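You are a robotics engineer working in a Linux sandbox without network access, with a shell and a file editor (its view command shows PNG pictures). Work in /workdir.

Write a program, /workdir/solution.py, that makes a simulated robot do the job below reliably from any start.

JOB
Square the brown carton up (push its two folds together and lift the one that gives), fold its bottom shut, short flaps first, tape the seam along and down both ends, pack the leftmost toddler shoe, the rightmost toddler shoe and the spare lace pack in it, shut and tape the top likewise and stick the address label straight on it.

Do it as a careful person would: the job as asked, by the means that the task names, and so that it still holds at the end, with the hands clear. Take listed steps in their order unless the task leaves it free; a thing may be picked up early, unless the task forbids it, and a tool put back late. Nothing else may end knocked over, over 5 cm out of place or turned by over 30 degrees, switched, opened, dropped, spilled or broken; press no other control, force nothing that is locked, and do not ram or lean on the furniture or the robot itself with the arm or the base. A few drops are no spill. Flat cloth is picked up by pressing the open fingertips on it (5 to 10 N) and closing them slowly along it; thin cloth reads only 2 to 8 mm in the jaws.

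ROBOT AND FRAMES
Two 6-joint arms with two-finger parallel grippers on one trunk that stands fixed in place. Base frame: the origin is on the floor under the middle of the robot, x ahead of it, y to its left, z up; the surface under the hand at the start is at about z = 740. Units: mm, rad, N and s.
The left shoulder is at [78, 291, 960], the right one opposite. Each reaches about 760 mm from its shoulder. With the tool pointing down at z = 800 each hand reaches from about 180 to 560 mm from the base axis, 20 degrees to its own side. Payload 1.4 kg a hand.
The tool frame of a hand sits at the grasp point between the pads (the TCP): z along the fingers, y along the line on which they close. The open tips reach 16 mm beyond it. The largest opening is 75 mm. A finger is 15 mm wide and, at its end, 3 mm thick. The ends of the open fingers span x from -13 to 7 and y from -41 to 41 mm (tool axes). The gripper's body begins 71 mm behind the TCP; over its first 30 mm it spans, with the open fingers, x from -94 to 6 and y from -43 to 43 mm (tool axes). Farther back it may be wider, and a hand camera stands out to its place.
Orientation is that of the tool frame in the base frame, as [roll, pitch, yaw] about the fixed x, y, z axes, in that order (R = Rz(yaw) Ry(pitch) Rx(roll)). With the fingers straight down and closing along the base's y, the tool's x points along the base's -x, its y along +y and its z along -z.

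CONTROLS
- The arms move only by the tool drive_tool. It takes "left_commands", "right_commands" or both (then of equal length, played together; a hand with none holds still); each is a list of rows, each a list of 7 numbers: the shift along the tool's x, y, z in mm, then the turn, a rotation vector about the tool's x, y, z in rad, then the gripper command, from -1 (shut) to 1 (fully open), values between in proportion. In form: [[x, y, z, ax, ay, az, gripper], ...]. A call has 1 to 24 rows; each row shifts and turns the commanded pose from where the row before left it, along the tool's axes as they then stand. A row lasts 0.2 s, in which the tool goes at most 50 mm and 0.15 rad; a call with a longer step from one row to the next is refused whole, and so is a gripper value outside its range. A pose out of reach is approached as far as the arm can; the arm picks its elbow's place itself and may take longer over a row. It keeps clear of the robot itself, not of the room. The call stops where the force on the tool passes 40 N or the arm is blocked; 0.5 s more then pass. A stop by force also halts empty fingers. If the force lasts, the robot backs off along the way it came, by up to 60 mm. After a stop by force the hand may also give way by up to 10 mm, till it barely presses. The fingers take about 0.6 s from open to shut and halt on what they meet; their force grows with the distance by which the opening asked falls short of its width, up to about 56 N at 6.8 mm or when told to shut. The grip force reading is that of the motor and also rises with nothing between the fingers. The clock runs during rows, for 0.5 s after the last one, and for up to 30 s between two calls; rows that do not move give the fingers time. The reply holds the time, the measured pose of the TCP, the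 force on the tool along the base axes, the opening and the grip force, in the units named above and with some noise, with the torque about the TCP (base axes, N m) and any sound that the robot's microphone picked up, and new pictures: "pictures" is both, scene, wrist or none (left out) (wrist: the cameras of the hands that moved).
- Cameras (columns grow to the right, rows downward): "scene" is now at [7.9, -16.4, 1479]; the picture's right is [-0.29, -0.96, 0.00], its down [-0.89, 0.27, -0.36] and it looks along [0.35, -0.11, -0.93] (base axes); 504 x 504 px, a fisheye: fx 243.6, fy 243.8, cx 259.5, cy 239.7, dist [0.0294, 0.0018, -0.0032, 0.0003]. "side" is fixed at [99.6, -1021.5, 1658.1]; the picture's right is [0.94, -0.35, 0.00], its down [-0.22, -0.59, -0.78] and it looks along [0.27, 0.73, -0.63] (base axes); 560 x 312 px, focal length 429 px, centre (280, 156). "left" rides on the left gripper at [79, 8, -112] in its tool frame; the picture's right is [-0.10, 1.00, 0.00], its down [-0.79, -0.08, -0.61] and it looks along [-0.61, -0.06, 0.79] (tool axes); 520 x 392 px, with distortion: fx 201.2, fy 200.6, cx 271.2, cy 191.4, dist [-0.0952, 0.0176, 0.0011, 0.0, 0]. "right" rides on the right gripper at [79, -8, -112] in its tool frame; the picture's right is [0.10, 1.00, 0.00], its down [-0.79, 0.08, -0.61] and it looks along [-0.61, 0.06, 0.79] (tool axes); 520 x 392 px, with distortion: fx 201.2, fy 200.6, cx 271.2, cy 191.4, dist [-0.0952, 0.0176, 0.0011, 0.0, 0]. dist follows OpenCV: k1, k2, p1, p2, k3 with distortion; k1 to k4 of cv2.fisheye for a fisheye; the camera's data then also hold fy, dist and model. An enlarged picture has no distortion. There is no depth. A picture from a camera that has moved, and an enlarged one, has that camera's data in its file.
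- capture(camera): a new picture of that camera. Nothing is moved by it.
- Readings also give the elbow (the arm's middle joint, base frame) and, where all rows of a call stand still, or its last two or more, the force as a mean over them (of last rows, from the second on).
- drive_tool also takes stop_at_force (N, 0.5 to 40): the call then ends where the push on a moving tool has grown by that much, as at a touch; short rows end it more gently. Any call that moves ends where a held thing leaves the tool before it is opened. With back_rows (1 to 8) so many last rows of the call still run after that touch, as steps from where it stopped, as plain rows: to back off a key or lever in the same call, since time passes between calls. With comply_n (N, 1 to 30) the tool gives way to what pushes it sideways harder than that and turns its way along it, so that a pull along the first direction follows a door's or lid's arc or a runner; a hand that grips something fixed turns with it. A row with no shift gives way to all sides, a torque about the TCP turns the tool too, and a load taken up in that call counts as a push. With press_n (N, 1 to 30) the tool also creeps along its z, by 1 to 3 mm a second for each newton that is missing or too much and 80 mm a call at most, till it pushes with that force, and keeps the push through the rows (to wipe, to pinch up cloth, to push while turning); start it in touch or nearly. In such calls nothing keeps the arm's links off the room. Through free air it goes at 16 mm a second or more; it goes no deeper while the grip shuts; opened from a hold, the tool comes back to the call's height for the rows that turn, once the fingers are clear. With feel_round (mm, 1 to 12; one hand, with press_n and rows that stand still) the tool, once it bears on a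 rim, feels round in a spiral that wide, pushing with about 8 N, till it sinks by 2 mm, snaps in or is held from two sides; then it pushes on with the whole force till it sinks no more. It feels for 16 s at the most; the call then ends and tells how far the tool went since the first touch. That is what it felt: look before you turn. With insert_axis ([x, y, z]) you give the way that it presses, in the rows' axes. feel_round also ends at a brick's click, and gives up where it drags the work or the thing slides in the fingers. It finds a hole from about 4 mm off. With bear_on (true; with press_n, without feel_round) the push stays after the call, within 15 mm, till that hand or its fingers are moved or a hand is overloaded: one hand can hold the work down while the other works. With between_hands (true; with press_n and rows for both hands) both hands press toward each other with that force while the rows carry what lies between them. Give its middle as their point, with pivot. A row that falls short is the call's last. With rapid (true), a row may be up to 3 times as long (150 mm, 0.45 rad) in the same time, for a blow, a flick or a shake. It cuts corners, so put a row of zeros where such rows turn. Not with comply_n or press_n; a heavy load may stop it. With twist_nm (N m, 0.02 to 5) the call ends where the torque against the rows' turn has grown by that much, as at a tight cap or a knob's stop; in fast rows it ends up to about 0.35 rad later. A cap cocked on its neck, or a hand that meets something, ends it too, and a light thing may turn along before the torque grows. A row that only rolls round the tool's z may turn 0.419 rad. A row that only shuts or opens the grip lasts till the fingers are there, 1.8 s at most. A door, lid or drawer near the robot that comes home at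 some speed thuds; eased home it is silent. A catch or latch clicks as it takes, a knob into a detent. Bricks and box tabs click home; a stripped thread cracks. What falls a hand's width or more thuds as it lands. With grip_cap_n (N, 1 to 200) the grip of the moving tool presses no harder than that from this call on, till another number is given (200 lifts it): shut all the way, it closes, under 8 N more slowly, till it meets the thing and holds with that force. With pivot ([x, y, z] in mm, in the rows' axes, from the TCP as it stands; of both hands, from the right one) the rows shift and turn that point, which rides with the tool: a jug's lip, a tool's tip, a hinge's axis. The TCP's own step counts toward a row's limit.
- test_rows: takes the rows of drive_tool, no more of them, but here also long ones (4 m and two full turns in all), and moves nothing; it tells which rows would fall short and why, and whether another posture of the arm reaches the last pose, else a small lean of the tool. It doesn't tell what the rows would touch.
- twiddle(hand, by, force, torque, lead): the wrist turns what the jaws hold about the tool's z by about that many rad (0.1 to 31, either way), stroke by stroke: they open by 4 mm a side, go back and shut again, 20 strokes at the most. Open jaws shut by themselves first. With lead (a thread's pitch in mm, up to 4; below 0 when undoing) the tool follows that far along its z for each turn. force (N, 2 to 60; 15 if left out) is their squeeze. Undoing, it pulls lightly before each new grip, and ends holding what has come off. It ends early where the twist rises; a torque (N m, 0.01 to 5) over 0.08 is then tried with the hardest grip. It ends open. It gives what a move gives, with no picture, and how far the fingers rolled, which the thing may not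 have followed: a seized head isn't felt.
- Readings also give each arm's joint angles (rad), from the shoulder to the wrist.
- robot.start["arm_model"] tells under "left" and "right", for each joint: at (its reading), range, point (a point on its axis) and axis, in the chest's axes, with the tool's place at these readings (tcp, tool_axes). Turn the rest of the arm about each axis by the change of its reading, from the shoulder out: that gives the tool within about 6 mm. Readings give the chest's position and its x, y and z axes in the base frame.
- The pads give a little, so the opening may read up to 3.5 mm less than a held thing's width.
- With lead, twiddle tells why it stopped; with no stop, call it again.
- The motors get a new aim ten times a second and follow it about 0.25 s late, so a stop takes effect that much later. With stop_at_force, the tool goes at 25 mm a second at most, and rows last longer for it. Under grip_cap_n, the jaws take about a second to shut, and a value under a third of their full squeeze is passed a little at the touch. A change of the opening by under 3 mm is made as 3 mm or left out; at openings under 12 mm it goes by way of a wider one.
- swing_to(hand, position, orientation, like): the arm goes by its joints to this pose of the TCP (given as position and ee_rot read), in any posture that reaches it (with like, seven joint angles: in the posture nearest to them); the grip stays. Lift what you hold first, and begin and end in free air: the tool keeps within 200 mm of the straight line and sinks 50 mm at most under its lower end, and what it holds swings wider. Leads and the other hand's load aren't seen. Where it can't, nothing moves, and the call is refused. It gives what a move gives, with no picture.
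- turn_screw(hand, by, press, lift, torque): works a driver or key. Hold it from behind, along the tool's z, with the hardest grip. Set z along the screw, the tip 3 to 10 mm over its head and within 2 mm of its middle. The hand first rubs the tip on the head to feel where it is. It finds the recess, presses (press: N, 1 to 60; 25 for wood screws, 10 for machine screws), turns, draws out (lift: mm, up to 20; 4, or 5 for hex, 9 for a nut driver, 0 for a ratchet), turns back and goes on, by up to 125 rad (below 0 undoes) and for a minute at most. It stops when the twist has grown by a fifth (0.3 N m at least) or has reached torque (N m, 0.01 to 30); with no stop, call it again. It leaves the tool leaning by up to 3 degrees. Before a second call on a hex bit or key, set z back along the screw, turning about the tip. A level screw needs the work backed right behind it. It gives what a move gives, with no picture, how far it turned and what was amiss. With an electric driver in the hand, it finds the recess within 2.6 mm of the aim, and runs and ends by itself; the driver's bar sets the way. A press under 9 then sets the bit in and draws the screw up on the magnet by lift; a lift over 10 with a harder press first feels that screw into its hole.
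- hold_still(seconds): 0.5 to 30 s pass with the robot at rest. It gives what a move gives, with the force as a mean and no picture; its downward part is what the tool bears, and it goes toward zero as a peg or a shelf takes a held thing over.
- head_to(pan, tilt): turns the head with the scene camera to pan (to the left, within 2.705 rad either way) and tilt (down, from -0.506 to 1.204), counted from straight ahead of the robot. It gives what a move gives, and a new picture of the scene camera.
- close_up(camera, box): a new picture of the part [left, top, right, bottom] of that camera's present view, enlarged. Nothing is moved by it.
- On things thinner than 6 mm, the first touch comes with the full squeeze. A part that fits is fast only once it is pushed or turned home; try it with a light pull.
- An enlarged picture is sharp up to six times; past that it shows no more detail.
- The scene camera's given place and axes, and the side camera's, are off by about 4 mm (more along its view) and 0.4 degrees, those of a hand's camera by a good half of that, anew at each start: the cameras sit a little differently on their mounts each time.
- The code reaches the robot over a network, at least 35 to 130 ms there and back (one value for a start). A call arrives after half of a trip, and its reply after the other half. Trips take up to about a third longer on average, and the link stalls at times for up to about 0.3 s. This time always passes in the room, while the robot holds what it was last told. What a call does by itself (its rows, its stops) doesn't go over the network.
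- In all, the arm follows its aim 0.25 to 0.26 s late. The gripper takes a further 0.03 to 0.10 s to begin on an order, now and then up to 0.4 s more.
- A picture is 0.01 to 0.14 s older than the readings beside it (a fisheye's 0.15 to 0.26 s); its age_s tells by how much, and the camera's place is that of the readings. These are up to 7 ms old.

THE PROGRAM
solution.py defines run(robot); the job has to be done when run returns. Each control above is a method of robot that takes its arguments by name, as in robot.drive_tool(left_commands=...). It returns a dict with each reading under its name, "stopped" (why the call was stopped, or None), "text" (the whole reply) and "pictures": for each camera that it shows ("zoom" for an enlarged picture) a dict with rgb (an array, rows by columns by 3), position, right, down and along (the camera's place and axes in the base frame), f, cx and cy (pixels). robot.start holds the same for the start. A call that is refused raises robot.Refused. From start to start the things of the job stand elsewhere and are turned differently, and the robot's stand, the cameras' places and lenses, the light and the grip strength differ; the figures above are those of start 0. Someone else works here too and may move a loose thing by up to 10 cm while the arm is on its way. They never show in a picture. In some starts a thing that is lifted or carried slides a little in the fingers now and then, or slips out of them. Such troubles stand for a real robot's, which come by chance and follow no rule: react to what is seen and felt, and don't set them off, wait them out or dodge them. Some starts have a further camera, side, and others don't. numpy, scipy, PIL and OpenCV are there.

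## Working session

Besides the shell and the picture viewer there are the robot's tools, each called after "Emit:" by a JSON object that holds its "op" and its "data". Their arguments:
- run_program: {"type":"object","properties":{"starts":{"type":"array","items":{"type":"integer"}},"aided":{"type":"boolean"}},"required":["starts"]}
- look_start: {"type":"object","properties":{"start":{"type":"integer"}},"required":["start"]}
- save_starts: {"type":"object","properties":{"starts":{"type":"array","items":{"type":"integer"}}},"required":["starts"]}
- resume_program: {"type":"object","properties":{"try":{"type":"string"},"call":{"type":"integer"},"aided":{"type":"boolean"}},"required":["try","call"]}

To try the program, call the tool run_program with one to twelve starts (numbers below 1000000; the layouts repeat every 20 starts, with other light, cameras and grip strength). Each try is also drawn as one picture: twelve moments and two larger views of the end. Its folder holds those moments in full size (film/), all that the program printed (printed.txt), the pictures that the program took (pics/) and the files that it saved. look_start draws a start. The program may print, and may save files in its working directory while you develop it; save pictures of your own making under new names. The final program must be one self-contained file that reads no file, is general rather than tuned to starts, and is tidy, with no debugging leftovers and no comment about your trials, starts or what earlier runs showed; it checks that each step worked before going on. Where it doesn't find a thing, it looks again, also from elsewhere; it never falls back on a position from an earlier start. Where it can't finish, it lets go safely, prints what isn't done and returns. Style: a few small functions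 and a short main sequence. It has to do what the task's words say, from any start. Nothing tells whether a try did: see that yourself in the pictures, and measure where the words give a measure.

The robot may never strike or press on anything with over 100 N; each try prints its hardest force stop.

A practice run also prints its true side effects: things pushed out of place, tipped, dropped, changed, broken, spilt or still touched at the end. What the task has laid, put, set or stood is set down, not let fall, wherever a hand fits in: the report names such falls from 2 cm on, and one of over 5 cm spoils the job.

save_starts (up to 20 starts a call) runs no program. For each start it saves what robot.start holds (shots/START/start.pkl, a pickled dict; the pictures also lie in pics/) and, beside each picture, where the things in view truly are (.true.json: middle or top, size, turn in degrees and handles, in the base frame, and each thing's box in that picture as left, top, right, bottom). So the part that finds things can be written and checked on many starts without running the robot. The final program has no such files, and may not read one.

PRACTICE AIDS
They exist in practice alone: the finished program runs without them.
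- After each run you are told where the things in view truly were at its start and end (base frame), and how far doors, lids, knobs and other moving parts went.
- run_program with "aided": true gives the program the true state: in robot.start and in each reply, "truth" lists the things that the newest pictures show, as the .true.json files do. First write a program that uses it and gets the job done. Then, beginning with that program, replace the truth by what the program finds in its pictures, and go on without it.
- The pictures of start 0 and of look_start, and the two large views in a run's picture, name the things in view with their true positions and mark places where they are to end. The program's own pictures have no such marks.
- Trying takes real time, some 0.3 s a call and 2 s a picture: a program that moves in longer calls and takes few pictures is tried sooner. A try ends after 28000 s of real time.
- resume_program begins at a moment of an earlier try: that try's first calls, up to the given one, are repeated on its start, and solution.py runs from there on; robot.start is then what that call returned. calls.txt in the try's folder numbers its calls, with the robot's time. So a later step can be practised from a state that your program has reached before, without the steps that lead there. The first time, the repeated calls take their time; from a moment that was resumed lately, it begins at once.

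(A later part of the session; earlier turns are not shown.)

```bash
cd /workdir; cat dev/job.py; cat dev/rig.py
```

```text
from gun import *
from col import *
def box(g,pic=True):
    "true centre and axes (a: left->right wall, u: bottom->top, w: front->back)"
    if pic: g.pic('scene'); T={t['name']:t for t in g.truth}; g.pic('side'); T.update({t['name']:t for t in g.truth})
    else: T={t['name']:t for t in g.truth}
    P={k:V(*T[n]['centre']) for k,n in dict(l='brown carton left wall',r='brown carton right wall',b='brown carton back wall',f='brown carton').items() if n in T}
    c=(P['l']+P['r'])/2 if 'l' in P and 'r' in P else (P['b']+P['f'])/2
    a=unit(P['r']-c if 'r' in P else c-P['l']); w=P['b']-c if 'b' in P else c-P['f']; w=unit(w-a*(w@a))
    print('    box',c,'a',a,'w',w,' '.join('%s=%.0f'%(''.join(w[0] for w in n.split()[2:]),t['now']) for n,t in sorted(T.items()) if 'now' in t and 'carton' in n))
    return c,a,np.cross(w,a),w
def square(g):
    t=g.T('brown carton left wall')[0]; yaw=g.T('brown carton inside')[0]['yaw']
    a=head(yaw); u=np.cross(Z,a)
    L=V(*t['centre'])-a*85; L[2]=740
    Rl=tool(-Z+a*.75,x=-u); Rr=tool(-Z,x=-u)
    g.go(left=(L-a*30+Z*100,Rl,-1),right=(L+a*440+Z*100,Rr,-1))
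    g.go(left=(L-a*30+Z*10,Rl,-1),right=(L+a*440+Z*13,Rr,-1),step=12)
    g.go(left=(L-a*2+Z*12,None),right=(L+a*408+Z*14,None),step=4,hold=2)
    g.go(left=pushed('left',g.pose('left')[0],Rl,a*8-Z*2),right=pushed('right',g.pose('right')[0],Rr,-a*8),step=6,hold=2)
    pl,pr=g.pose('left')[0],g.pose('right')[0]
    def corner(th,sh): k=np.radians(th); return pr+a*(170*(np.cos(k)-1)+sh-5)+Z*(170*np.sin(k)-2)
    def lean(d): return tool(-Z*np.cos(np.radians(d))+a*np.sin(np.radians(d)),x=-u)
    def stop(F,th,sh): R=lean(np.clip(th-60,37,52)); return pushed('left',pl+a*sh+16*(Rl[:,2]-R[:,2])+Z*(6 if sh else 0),R,a*F-Z*(0 if sh else 2))
    def at(F,th,sh,o=0):
        C=corner(th,sh); s=14+np.clip(th-25,0,30)*.3
        return dict(left=stop(F,th,sh),right=pushed('right',C-Z*(s-16)+a*(1+s*.28+o/2),Rr,-unit(C-pl-a*sh)*F)+(o/37.5-1,))
    def fork(F,th,sh,out=0):
        R=lean(th/2-90); return dict(left=stop(F,th,sh),right=pushed('right',corner(th,sh)+R[:,2]*(25/np.tan(np.radians(th/2))-16-out),R,R[:,2]*F)+(50/37.5-1,))
    def path(W,hs=('left','right'),**k): g.go(**{h:[w[h] for w in W] for h in hs},**k)
    path([at(F,th,0) for F,th in ((25,3),(25,8),(15,15),(8,25),(5,40),(3,60),(2,80))],step=6)
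    sh=70
    path([at(1,80,1),at(1,80,sh),at(1,90,sh,25),at(1,100,sh,50)],step=10,hold=1); box(g)
    w=fork(0,100,sh); w['right']=(corner(100,sh)+a*6+Z*6+lean(-40)@V(0,-25,-16),lean(-40))
    path([w],step=8,hold=1); box(g); g.zoom('side',corner(100,sh),40)
    path([fork(2,t,sh) for t in (100,113)],step=8,hold=1); box(g); g.zoom('side',corner(110,sh),40)
    g.go(left=(g.aim['left'][0]-a*120+Z*130,None),step=12); box(g)
    path([fork(3,t,sh) for t in (125,135,143)],['right'],step=8,hold=2); box(g); g.show('over'); g.zoom('side',corner(140,sh),40)
    path([fork(0,t,sh,o) for t,o in ((130,0),(115,0),(100,5),(90,15),(90,60))],['right'],step=8); box(g)
def pivot(g,C,a,F,half=123.5,pitch=15):
    "both closed fingertips on the end walls at C"
    f=np.cross(Z,a); o={}
    for h,k in SIDE.items():
        R=rot(a,pitch)@tool(-Z*np.cos(.66)+a*k*np.sin(.66),x=-f); P=C-a*k*half
        o[h]=pushed(h,P-R[:,2]*16-a*k*2,R,a*k*F+Z*.55*(F>0))+(-1,)
    return o
def path(g,W,**k): return g.go(**{h:[w[h] for w in W] for h in W[0]},**k)
def turn1(g,to,a2,F=5):
    c,a,f,w=box(g); a=unit(a*[1,1,0]); f=np.cross(Z,a)
    C=c-f*35; C[2]=740+45; C-=a*5
    g.go(**{h:(V(*g.aim[h][0][:2],max(g.aim[h][0][2],950)),None,-1) for h in SIDE})
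    g.travel(**pivot(g,V(*C[:2],940),a,0,160)); path(g,[pivot(g,C,a,0,145)],step=20,hold=1); g.show('beside')
    path(g,[pivot(g,C,a,0),pivot(g,C,a,F)],step=6,hold=2)
    E=V(*to,740+172)-np.cross(Z,a2)*43
    path(g,[pivot(g,C+(E+Z*36-C)*t,unit(a*(1-t)+a2*t),F) for t in(.25,.5,.75,1)],step=8,hold=2); g.show('up'); box(g)
    path(g,[pivot(g,E,a2,F)],step=5,hold=2); g.show('down'); box(g)
    path(g,[pivot(g,E,a2,0),pivot(g,E,a2,0,160),pivot(g,E+Z*60,a2,0,175,30)],step=8)
def standing(g):
    c,a,u,w=box(g); a=unit(a*[1,1,0]); a*=np.sign(-a[1]); return c,a,np.cross(Z,a)
def short_pose(c,a,ang,r=62,out=0):
    f=np.cross(Z,a); o={}; t=np.radians(ang)
    for h,k in SIDE.items():
        s=-a*k; R=rot(a,12)@tool(-Z+a*k*.5,x=s); T=c+s*120+Z*46.6+f*10+(Z*np.cos(t)-s*np.sin(t))*r+(s*np.cos(t)+Z*np.sin(t))*(5+out)
        o[h]=(T-R@V(-3,0,15),R,-1)
    return o
def shorts(g):
    c,a,f=standing(g)
    g.travel(**short_pose(c,a,-25,75,20))
    for top in (90,115,140):
        path(g,[short_pose(c,a,t) for t in np.arange(-15,top+1,15 if top==90 else 13 if top==115 else 15.5)],step=12,hold=2); g.show(top); box(g); g.zoom('side',c+Z*60,70)
        path(g,[short_pose(c,a,t) for t in np.linspace(top,-15,8)],step=15); box(g)
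    g.zoom('side',c+Z*60,70)
def pinch_long(g,h,c,a,out=25,along=55):
    f=np.cross(Z,a); k=SIDE[h]
    def at(deg,r): t=np.radians(deg); d=Z*np.cos(t)-f*np.sin(t); return c-f*86.75+Z*51+d*r-a*k*along
    t=np.radians(out); R=tool(-Z*np.cos(t)+f*np.sin(t),x=-a*k)
    g.travel(**{h:(at(0,86)-R[:,2]*45,R,.5)}); g.go(**{h:[(at(0,76),R),(at(out*.5,72),R)]},step=12)
    g.go(**{h:(at(out,72),R,-1)},step=6,hold=3)
def one_short(h,c,a,ang,r=62,out=0,off=-25):
    f=np.cross(Z,a); t=np.radians(ang); k=SIDE[h]
    s=-a*k; R=rot(a,8)@tool(-Z+a*k*.3,x=s); T=c+s*120+Z*46.6+f*off+(Z*np.cos(t)-s*np.sin(t))*r+(s*np.cos(t)+Z*np.sin(t))*(5+out)
    return {h:(T-R@V(-3,0,15),R,-1)}
def front(g):
    "centre as if square, from the front wall"
    c,a,f=standing(g); t=g.T('brown carton')
    return c,a,f
from plan_flaps import frame,hinge,push_pose,pinch_pose
PUSH=dict(left=('left',(35,0,0,0)),right=('right',(5,9,72,-20)),front=('right',(40,0,0,0)),back=('left',(25,-44,-75,0)))
PINCH=dict(right=('right',(35,0,-1)),back=('left',(-45,40,1,10)))
def pinch(g,c,a,n):
    h,par=PINCH[n]
    g.travel(**{h:pinch_pose(c,a,n,par,70)+(.4,)}); g.go(**{h:pinch_pose(c,a,n,par,-6)},step=12,hold=1); g.grip(h,-1)
def unpinch(g,c,a,n):
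    h,par=PINCH[n]; g.go(**{h:pinch_pose(c,a,n,par,-6)+(.4,)},hold=2); g.go(**{h:pinch_pose(c,a,n,par,70)},step=15)

def pad_push(g,c,a):
    h='left'; H,s,t=hinge(c,a,'left'); f=np.cross(Z,a); R=tool(-Z+a*.45,x=f); k=np.sign(R[:,1]@a)
    def at(A,F,r=70):
        A=np.radians(A); N=s*np.cos(A)+Z*np.sin(A); T=H+f*25+(Z*np.cos(A)-s*np.sin(A))*r+N*3.5
        return dict(left=pushed(h,T-R@V(-3,-k*20,16),R,-N*F)+(40/37.5-1,),right=pushed('right',*pinch_pose(c,a,'right',PINCH['right'][1],-6),N*F*[1,1,0]))
    p=at(-25,0)['left']; g.travel(left=(p[0]+Z*20,R,p[2])); g.go(left=p,step=10)
    path(g,[at(*x) for x in((0,0),(12,2),(30,3),(50,4))],step=8); box(g)
    path(g,[at(*x) for x in((30,0),(0,0),(-25,0))],step=15); box(g)
def fold(g,c,a,n,top=135,hold=None,stay=False,start=-20):
    h,par=PUSH[n]; H,s,t=hinge(c,a,n); K=1. if n in('left','right') else 1.4
    def P(A): return par if n!='right' else np.array(par)+(V(25,5,10,0)-par)*np.clip((A-30)/55,0,1)
    p,R=push_pose(c,a,n,start,P(start)); g.travel(**{h:(p+Z*25+s*15,R,-1)}); g.go(**{h:(p,R)},step=15)
    def at(A,F=1):
        k=np.radians(A); N=-(s*np.cos(k)+Z*np.sin(k))*K*F*np.clip(A/10,0,1)*(1.5+A/20); o={h:pushed(h,*push_pose(c,a,n,A,P(A),66),N)}
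        if hold: hh,pp=PINCH[hold]; o[hh]=pushed(hh,*pinch_pose(c,a,hold,pp,-6),-N*[1,1,0])
        return o
    for seg in ([0,12,25,40,55],[70,85],[100,112,122]):
        if seg[-1]<=top+1: path(g,[at(x) for x in seg if x>start],step=8,hold=1); g.show('%s %d'%(n,seg[-1])); box(g)
    if not stay: path(g,[at(x,0) for x in(120,100,80,60,40,25) if x<top],step=15); box(g)
def seam_hold(c,a,A,F,along=60,jaw=56,pitch=40):
    "left hand, open jaws: outer pad folds the back flap, both tips end on the two flaps"
    H,s,t=hinge(c,a,'back'); k=np.radians(A); N=s*np.cos(k)+Z*np.sin(k); pitch=18+np.clip(90-A,0,90)/90*20
    R=rot(t,-np.clip(90-A,0,40)*.4)@tool(-Z-t*np.tan(np.radians(pitch)),y=s); R=R if R[:,0]@t>0 else R@Rz(np.pi)
    y=np.sign(R[:,1]@s); r=57+np.clip(90-A,0,60)/5
    T=H+t*along+(Z*np.cos(k)-s*np.sin(k))*r+N*3.5
    return pushed('left',T-R@V(5,y*jaw/2,16),R,-N*F)+(jaw/37.5-1,)

def fold2(g,c,a,n,angs,hold=None,start=-20,back=True):
    h,par=PUSH[n]; H,s,t=hinge(c,a,n); K=1. if n in('left','right') else 1.4
    def P(A):
        p=np.array(par,float)
        if n=='right': p+=(V(25,5,10,0)-p)*np.clip((A-30)/55,0,1)
        p[0]*=np.clip((155-A)/65,0,1); return p
    p,R=push_pose(c,a,n,start,P(start)); g.travel(**{h:(p+Z*25+s*15,R,-1)}); g.go(**{h:(p,R)},step=15); g.dq={}
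    def at(A,F=1):
        k=np.radians(A); N=-(s*np.cos(k)+Z*np.sin(k))*K*F*np.clip(A/10,0,1)*(2+A/40); o={h:push_pose(c,a,n,A,P(A),64)+(-1,N)}
        if hold: hh,pp=PINCH[hold]; o[hh]=pinch_pose(c,a,hold,pp,-6)+(-1,-N*[1,1,0])
        return o
    last=start
    for A in angs:
        g.track([at(x) for x in np.linspace(last,A,3)[1:]],step=10); last=A; g.pic('side'); T={t['name']:t for t in g.truth}
        print('  ',A,T.get('brown carton %s bottom flap'%n,{}).get('now'),*[e.round(0) for e in g.err.values()],end=';')
    print()
    if back: g.track([at(x,0) for x in(150,130,110,90,70,50,25) if x<last],step=15,reset=True)
    box(g)
def longs(g,c,a):
    def at(A,F,up=0):
        o={}
        for n,h,par,jaw in(('front','right',(42,0,0,0),.8),('back','left',(22,-38,-75,0),-1)):
            H,s,t=hinge(c,a,n); k=np.radians(A); p,R=push_pose(c,a,n,A,par,68); o[h]=(p+Z*up,R,jaw,-(s*np.cos(k)+Z*np.sin(k))*F)
        return o
    g.travel(**{h:w[:3] for h,w in at(-18,0,30).items()}); g.track([at(-15,0)],reset=True); last=-15
    for A in(0,15,25,40,60,80,90):
        g.track([at(x,6.5*np.clip(x/12,0,1)) for x in np.linspace(last,A,3)[1:]],step=10); last=A; g.pic('side'); T={t['name']:t for t in g.truth}
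        print('  ',A,[T.get('brown carton %s bottom flap'%n,{}).get('now') for n in('front','back')],*[e.round(0) for e in g.err.values()],end=';')
    print(); box(g)
    g.track([at(x,0) for x in(70,50,30)],step=15,reset=True); box(g)
    f=np.cross(Z,a); g.go(right=(g.aim['right'][0]+Z*50-f*70,None),left=(g.aim['left'][0]+Z*40,None))
def hold_pose(c,a,along,up,F,pitch=16,jaw=70):
    R=tool(-Z+a*np.tan(np.radians(pitch)),x=-a)
    return dict(left=(c+a*along+Z*(54.5+up)-R@V(4,0,16),R,jaw/37.5-1,-Z*F))
def force(g,h):
    q=ik(h,*g.pose(h)); return np.linalg.lstsq(jac(h,q).T,KP*(ik(h,*g.aim[h])-q),rcond=None)[0][:3]
SHORT=dict(left=('left',(40,-8,0,0),-1),right=('right',(24,15,30,0),-1))
LONG=dict(front=('right',(42,0,0,0),.8),back=('left',(25,-46,-25,0),-1))
def both(g,c,a,P,angs,F,end='bottom',r=68,start=-18,cap=8,back=True):
    def at(A,F,up=0):
        o={}
        for n,(h,par,jaw) in P.items():
            H,s,t=hinge(c,a,n); k=np.radians(A); p,R=push_pose(c,a,n,A,(min(par[0],172-A),par[1]+(np.interp(A,[0,80],[12,0]) if n=='right' else 0),*par[2:]),r); o[h]=(p+Z*up,R,jaw,-(s*np.cos(k)+Z*np.sin(k))*F)
        return o
    g.travel(**{h:w[:3] for h,w in at(start,0,35).items()}); g.track([at(start,0)],reset=True); last=start
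    for A in angs:
        g.track([at(x,F(x)*np.clip(x/12,0,1)) for x in np.linspace(last,A,3)[1:]],step=10,cap=cap); last=A; g.pic('side'); T={t['name']:t for t in g.truth}
        print('  ',A,[T.get('brown carton %s %s flap'%(n,end),{}).get('now') for n in('left','right','front','back')],*[e.round(0) for e in g.err.values()],*[np.linalg.norm(force(g,h)).round(1) for h in g.err])
    box(g)
    if back: g.track([at(x,0) for x in(130,110,90,70,50,30) if x<last],step=15,reset=True); g.go(**{h:(g.aim[h][0]+Z*55,None) for h in SIDE}); box(g)

def side_hold(c,a,up,F,x=-95,y=62):
    f=np.cross(Z,a); d=-Z+1.15*unit(a-f); R=tool(d,x=-a*.96-f*.28)
    return dict(left=(c+a*x+f*y+Z*(56+up)-R@V(0,0,15),R,-1,-Z*F))
def seam_down(g,c,a):
    g.travel(left=hold_pose(c,a,-65,75,0,38)['left'][:3]); g.track([hold_pose(c,a,-65,50,0,34)],reset=True)
    for up,F in((30,8),(12,14),(0,18),(0,20)): g.track([hold_pose(c,a,-65,up,F,28)],step=6,cap=5)
def tape(g,c,a):
    r=Roll(g,c,a); al=92; zoom=lambda cam='side',h=45:g.zoom(cam,c+r.B@r.X,h)
    r.step((160,0,0),al,(0,0,0)); r.step((148,0,0),al,r.F*[0,1,1]+[-1.5,0,0]); r.step((r.X[0],0,0),al,r.F*[0,1,1]+[-3,0,0]); r.step((r.X[0],0,0),al,r.F*[0,1,1]+[-5.5,0,0]); wall=r.X[0]
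    for z in (14,28,40,48,54,59,63,66,69,72,75,78,81):
        r.step((wall,0,z),al,r.F*[0,1,1]+[-5.5 if r.X[0]>wall-2.5 and z<60 else -2.8,0,0])
        if r.X[0]<wall-17: break
    else: return
    r.step((wall-21,0,r.X[2]),al,r.F*[0,1,0]+[0,0,-1.5]); r.step((wall-21,0,r.X[2]-4),al,r.F*[1,1,0]+[0,0,-7])
    zoom(); x=r.X[0]; gone=False
    while x>-135:
        x-=20 if x>-80 else 7; al=np.interp(x,[-100,-20,60,120],[42,65,88,92])
        r.step((x,0,r.X[2]),al,r.F*[1,1,0]+[0,0,-7])
        if x>0 and r.X[2]<45: return
        if x<65 and not gone:
            gone=True; g.go(left=hold_pose(c,a,-65,35,0,32)['left'][:3],step=10); g.travel(left=side_hold(c,a,30,0)['left'][:3]); g.track([side_hold(c,a,3,0)],reset=True)
            g.track([side_hold(c,a,0,14)],step=6,cap=3); print(g.err); box(g)
        if r.X[0]<-118 and r.X[2]<55: break
    zoom()
    for z in (42,34,24,12,0):
        r.step((r.X[0],0,z),40,r.F*[0,1,1]*(z<40)+[5.5,0,0])
    zoom(); box(g)
    for al in(48,56,64):
        r.step((r.X[0],0,0),al,r.F*[0,1,1]+[4,0,0])
        if 'snap' in g.r['text']: break
    r.step((r.X[0]-20,0,0),al,(0,0,0)); r.step((-165,0,90),al,(0,0,0),step=15)
import numpy as np, time, json
from scipy.spatial.transform import Rotation as Rot
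np.set_printoptions(precision=2,suppress=True,linewidth=200)
Z=np.array([0,0,1.])
def unit(v): v=np.asarray(v,float); return v/np.linalg.norm(v)
def V(*a): return np.array(a,float)
def rot(axis,deg): return Rot.from_rotvec(unit(axis)*np.radians(deg)).as_matrix()
def tool(z,x=None,y=None):
    z=unit(z)
    if x is None: x=np.cross(y,z)
    x=unit(np.asarray(x,float)-z*np.dot(x,z)); return np.c_[x,np.cross(z,x),z]
def eul(R): return Rot.from_matrix(R).as_euler('xyz').tolist()
def rv(R): return Rot.from_matrix(R).as_rotvec()
def head(deg): return V(np.cos(np.radians(deg)),np.sin(np.radians(deg)),0)
from kin import *
class Rig:
    def __init__(s,robot):
        s.robot=robot; s.r=robot.start; s.truth=robot.start.get('truth')
        s.aim={h:s.pose(h) for h in('left','right')}
        s.jaw={h:(1. if s.r[h+'_grip_width']>70 else -1. if s.r[h+'_finger_force']>3 or s.r[h+'_grip_width']<3 else s.r[h+'_grip_width']/37.5-1) for h in('left','right')}
        if s.r['time']>0: s.recall()
    def recall(s):
        import glob
        for f in sorted(glob.glob('/workdir/runs/*/log.jsonl'))[::-1]:
            best=None
            for l in open(f):
                e=json.loads(l)
                if e['time']<=s.r['time']+.05: best=e
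            if best and s.r['time']-best['time']<12 and all(np.linalg.norm(V(*best[h+'_position'])-s.pose(h)[0])<4 for h in s.aim):
                s.aim={h:(np.array(a[0]),np.array(a[1])) for h,a in best['aim'].items()}; s.jaw=best.get('jaw',s.jaw); s.memo=best.get('memo',{}); s.log(); return
        print('NO RECALL')
    memo={}
    def pose(s,h): return np.array(s.r[h+'_position']),Rot.from_euler('xyz',s.r[h+'_ee_rot']).as_matrix()
    def call(s,name,**k):
        r=getattr(s.robot,name)(**k)
        if 'left_position' in r: s.r=r
        if 'truth' in r: s.truth=r['truth']
        if name!='drive_tool': s.log()
        return r
    def swing(s,h,p,R,like=None):
        k={} if like is None else {'like':list(like)}
        r=s.call('swing_to',hand=h,position=list(map(float,p)),orientation=eul(R),**k); s.aim[h]=(np.array(p,float),R); s.log(); return r
    def go(s,step=30,turn=.14,hold=0,**k):
        """left=/right= list of (p,R[,jaw]) waypoints, equal length"""
        W={h:k.pop(h) for h in('left','right') if h in k}
        W={h:(w if isinstance(w,list) else [w]) for h,w in W.items()}
        n=max(len(w) for w in W.values()); rows={h:[] for h in W}; aims={h:[] for h in W}
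        cur={h:s.aim[h] for h in W}; jaw=dict(s.jaw)
        for i in range(n):
            T={}
            for h,w in W.items():
                t=w[min(i,len(w)-1)]
                T[h]=(cur[h][0] if t[0] is None else np.array(t[0],float),cur[h][1] if t[1] is None else t[1])
                if len(t)>2: jaw[h]=float(t[2])
            m=max(1,*[int(np.ceil(max(np.linalg.norm(T[h][0]-cur[h][0])/step,np.linalg.norm(rv(cur[h][1].T@T[h][1]))/turn)-1e-6)) for h in W])
            for h in W:
                p,R=cur[h]; dp=(T[h][0]-p)/m; w=rv(R.T@T[h][1])/m; dR=Rot.from_rotvec(w).as_matrix()
                for j in range(m):
                    rows[h].append([*map(float,R.T@dp),*map(float,w),jaw[h]]); p=p+dp; R=R@dR; aims[h].append((p,R))
                cur[h]=T[h]
        for h in W:
            rows[h]+=[[0,0,0,0,0,0,jaw[h]]]*hold; aims[h]+=[cur[h]]*hold
        for h in W:
            m=[margin(ik(h,*x)) for x in aims[h]]; i=int(np.argmin(m))
            if m[i]<0: print('   TIGHT',h,i,'of',len(m),ik(h,*aims[h][i]))
        N=len(next(iter(rows.values()))); k.setdefault('pictures','none')
        for a in range(0,N,24):
            r=s.call('drive_tool',**{h+'_commands':rows[h][a:a+24] for h in W},**k)
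            for h in W: s.jaw[h]=rows[h][a:a+24][-1][6]; s.aim[h]=aims[h][a:a+24][-1]
            extra=[l for l in r['text'].split('\n') if l and not any(l.startswith(x) for x in('time','left_','right_','chest','head pan','left joints','right joints'))]
            if extra and not r['stopped']: print('   !',extra)
            if 'out of reach' in r['text']: s.resync(W,r)
            if r['stopped'] or 'press_n' in k or 'comply_n' in k:
                for h in W: s.aim[h]=s.pose(h)
            s.log()
            if r['stopped']: print('   STOP',r['stopped'][:90]); break
        return r
    def resync(s,W,r):
        for h in W:
            if h+' hand out of reach' in r['text']: s.aim[h]=s.pose(h)
    def q(s,h): return np.array(s.r[h+'_joint angles'])[[0,1,3,4,5,6]]
    def log(s):
        with open('log.jsonl','a') as f: f.write(json.dumps({'jaw':s.jaw,'memo':s.memo,'aim':{h:[a[0].tolist(),a[1].tolist()] for h,a in s.aim.items()},**{k:v for k,v in s.r.items() if k not in('pictures','text')}},default=str)+'\n')
    def travel(s,**k):
        W={h:k.pop(h) for h in('left','right') if h in k}; Q={h:(near(h,*s.aim[h],slack=0),near(h,*w[:2])) for h,w in W.items()}
        for h in W:
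            if margin(Q[h][1])<0: raise ValueError(('unreachable',h,W[h],Q[h][1]))
        n=int(max(np.abs(b-a).max() for a,b in Q.values())/.05)+1
        def ok(n): return all(np.linalg.norm(fk(h,a+(b-a)*(i+1)/n)[0]-fk(h,a+(b-a)*i/n)[0])<39 and np.linalg.norm(rv(fk(h,a+(b-a)*(i+1)/n)[1].T@fk(h,a+(b-a)*i/n)[1]))<.139 for h,(a,b) in Q.items() for i in range(n))
        n=next(m for m in range(1,200) if ok(m))
        return s.go(**{h:[fk(h,a+(b-a)*(i+1)/n)+tuple(W[h][2:]) for i in range(n)] for h,(a,b) in Q.items()},step=40,**k)
    def grip(s,h,g,n=3,**k): return s.go(**{h:(None,None,g)},hold=n,**k)
    def by(s,h,d,**k): return s.go(**{h:(s.aim[h][0]+d,None)},**k)
    def show(s,tag='',hs=('left','right')):
        r=s.r
        print('%.1f %s'%(r['time'],tag),*['| %s %s e%s F%s w%.1f'%(h[0],np.round(s.pose(h)[0]).astype(int),np.round(s.pose(h)[0]-s.aim[h][0]).astype(int),np.round(r[h+'_ft_force']).astype(int),r[h+'_grip_width']) for h in hs])
    def T(s,name): return [t for t in s.truth if t['name']==name]
    def angles(s):
        print('    ',' '.join('%s=%.0f'%(''.join(w[0] for w in t['name'].split()[2:]),t['now']) for t in sorted(s.truth,key=lambda t:t['name']) if 'now' in t and 'carton' in t['name']),[(t.get('top',t.get('centre')),t['yaw'],t.get('tilt')) for t in s.truth if t['name'] in('brown carton inside','brown carton')])
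    def pic(s,cam='side',box=None):
        r=s.call('capture',camera=cam) if box is None else s.call('close_up',camera=cam,box=list(map(int,box)))
        return list(r['pictures'].values())[0]
    def zoom(s,cam,P,half):
        from cam import Cam
        c=Cam(s.robot.start['pictures'][cam]) if cam=='side' and 'side' in s.robot.start['pictures'] else Cam(s.pic(cam))
        u,v=c.project(np.array(P,float)); H,W=c.rgb.shape[:2]; a=half;b=half*H/W
        u=np.clip(u,a,W-a);v=np.clip(v,b,H-b)
        return s.pic(cam,[u-a,v-b,u+a,v+b])

    dq={}
    def track(s,W,cap=8,gain=.8,reset=False,**k):
        """W: list of {hand:(p,R,jaw,F)}; one call; then learns a joint offset worth at most cap newtons"""
        if reset: s.dq={}
        def cmd(h,p,R,jaw,F=None):
            q=near(h,p,R)
            return fk(h,np.clip(q+s.dq.get(h,0)+(0 if F is None else F/KP if len(F)==6 else jac(h,q)[:3].T@F/KP),np.maximum(LO+.01,[-9,-9,.3,-9,-9,-9]),HI-.01))+(jaw,)
        r=s.go(**{h:[cmd(h,*w[h]) for w in W] for h in W[0]},**k)
        for h,w in W[-1].items():
            lim=cap*V(.4,.4,.35,.25,.18,.06)/KP
            s.dq[h]=np.clip(s.dq.get(h,0)+gain*(near(h,*w[:2])-s.q(h)),-lim,lim)
        s.err={h:s.pose(h)[0]-w[0] for h,w in W[-1].items()}
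        return r
```

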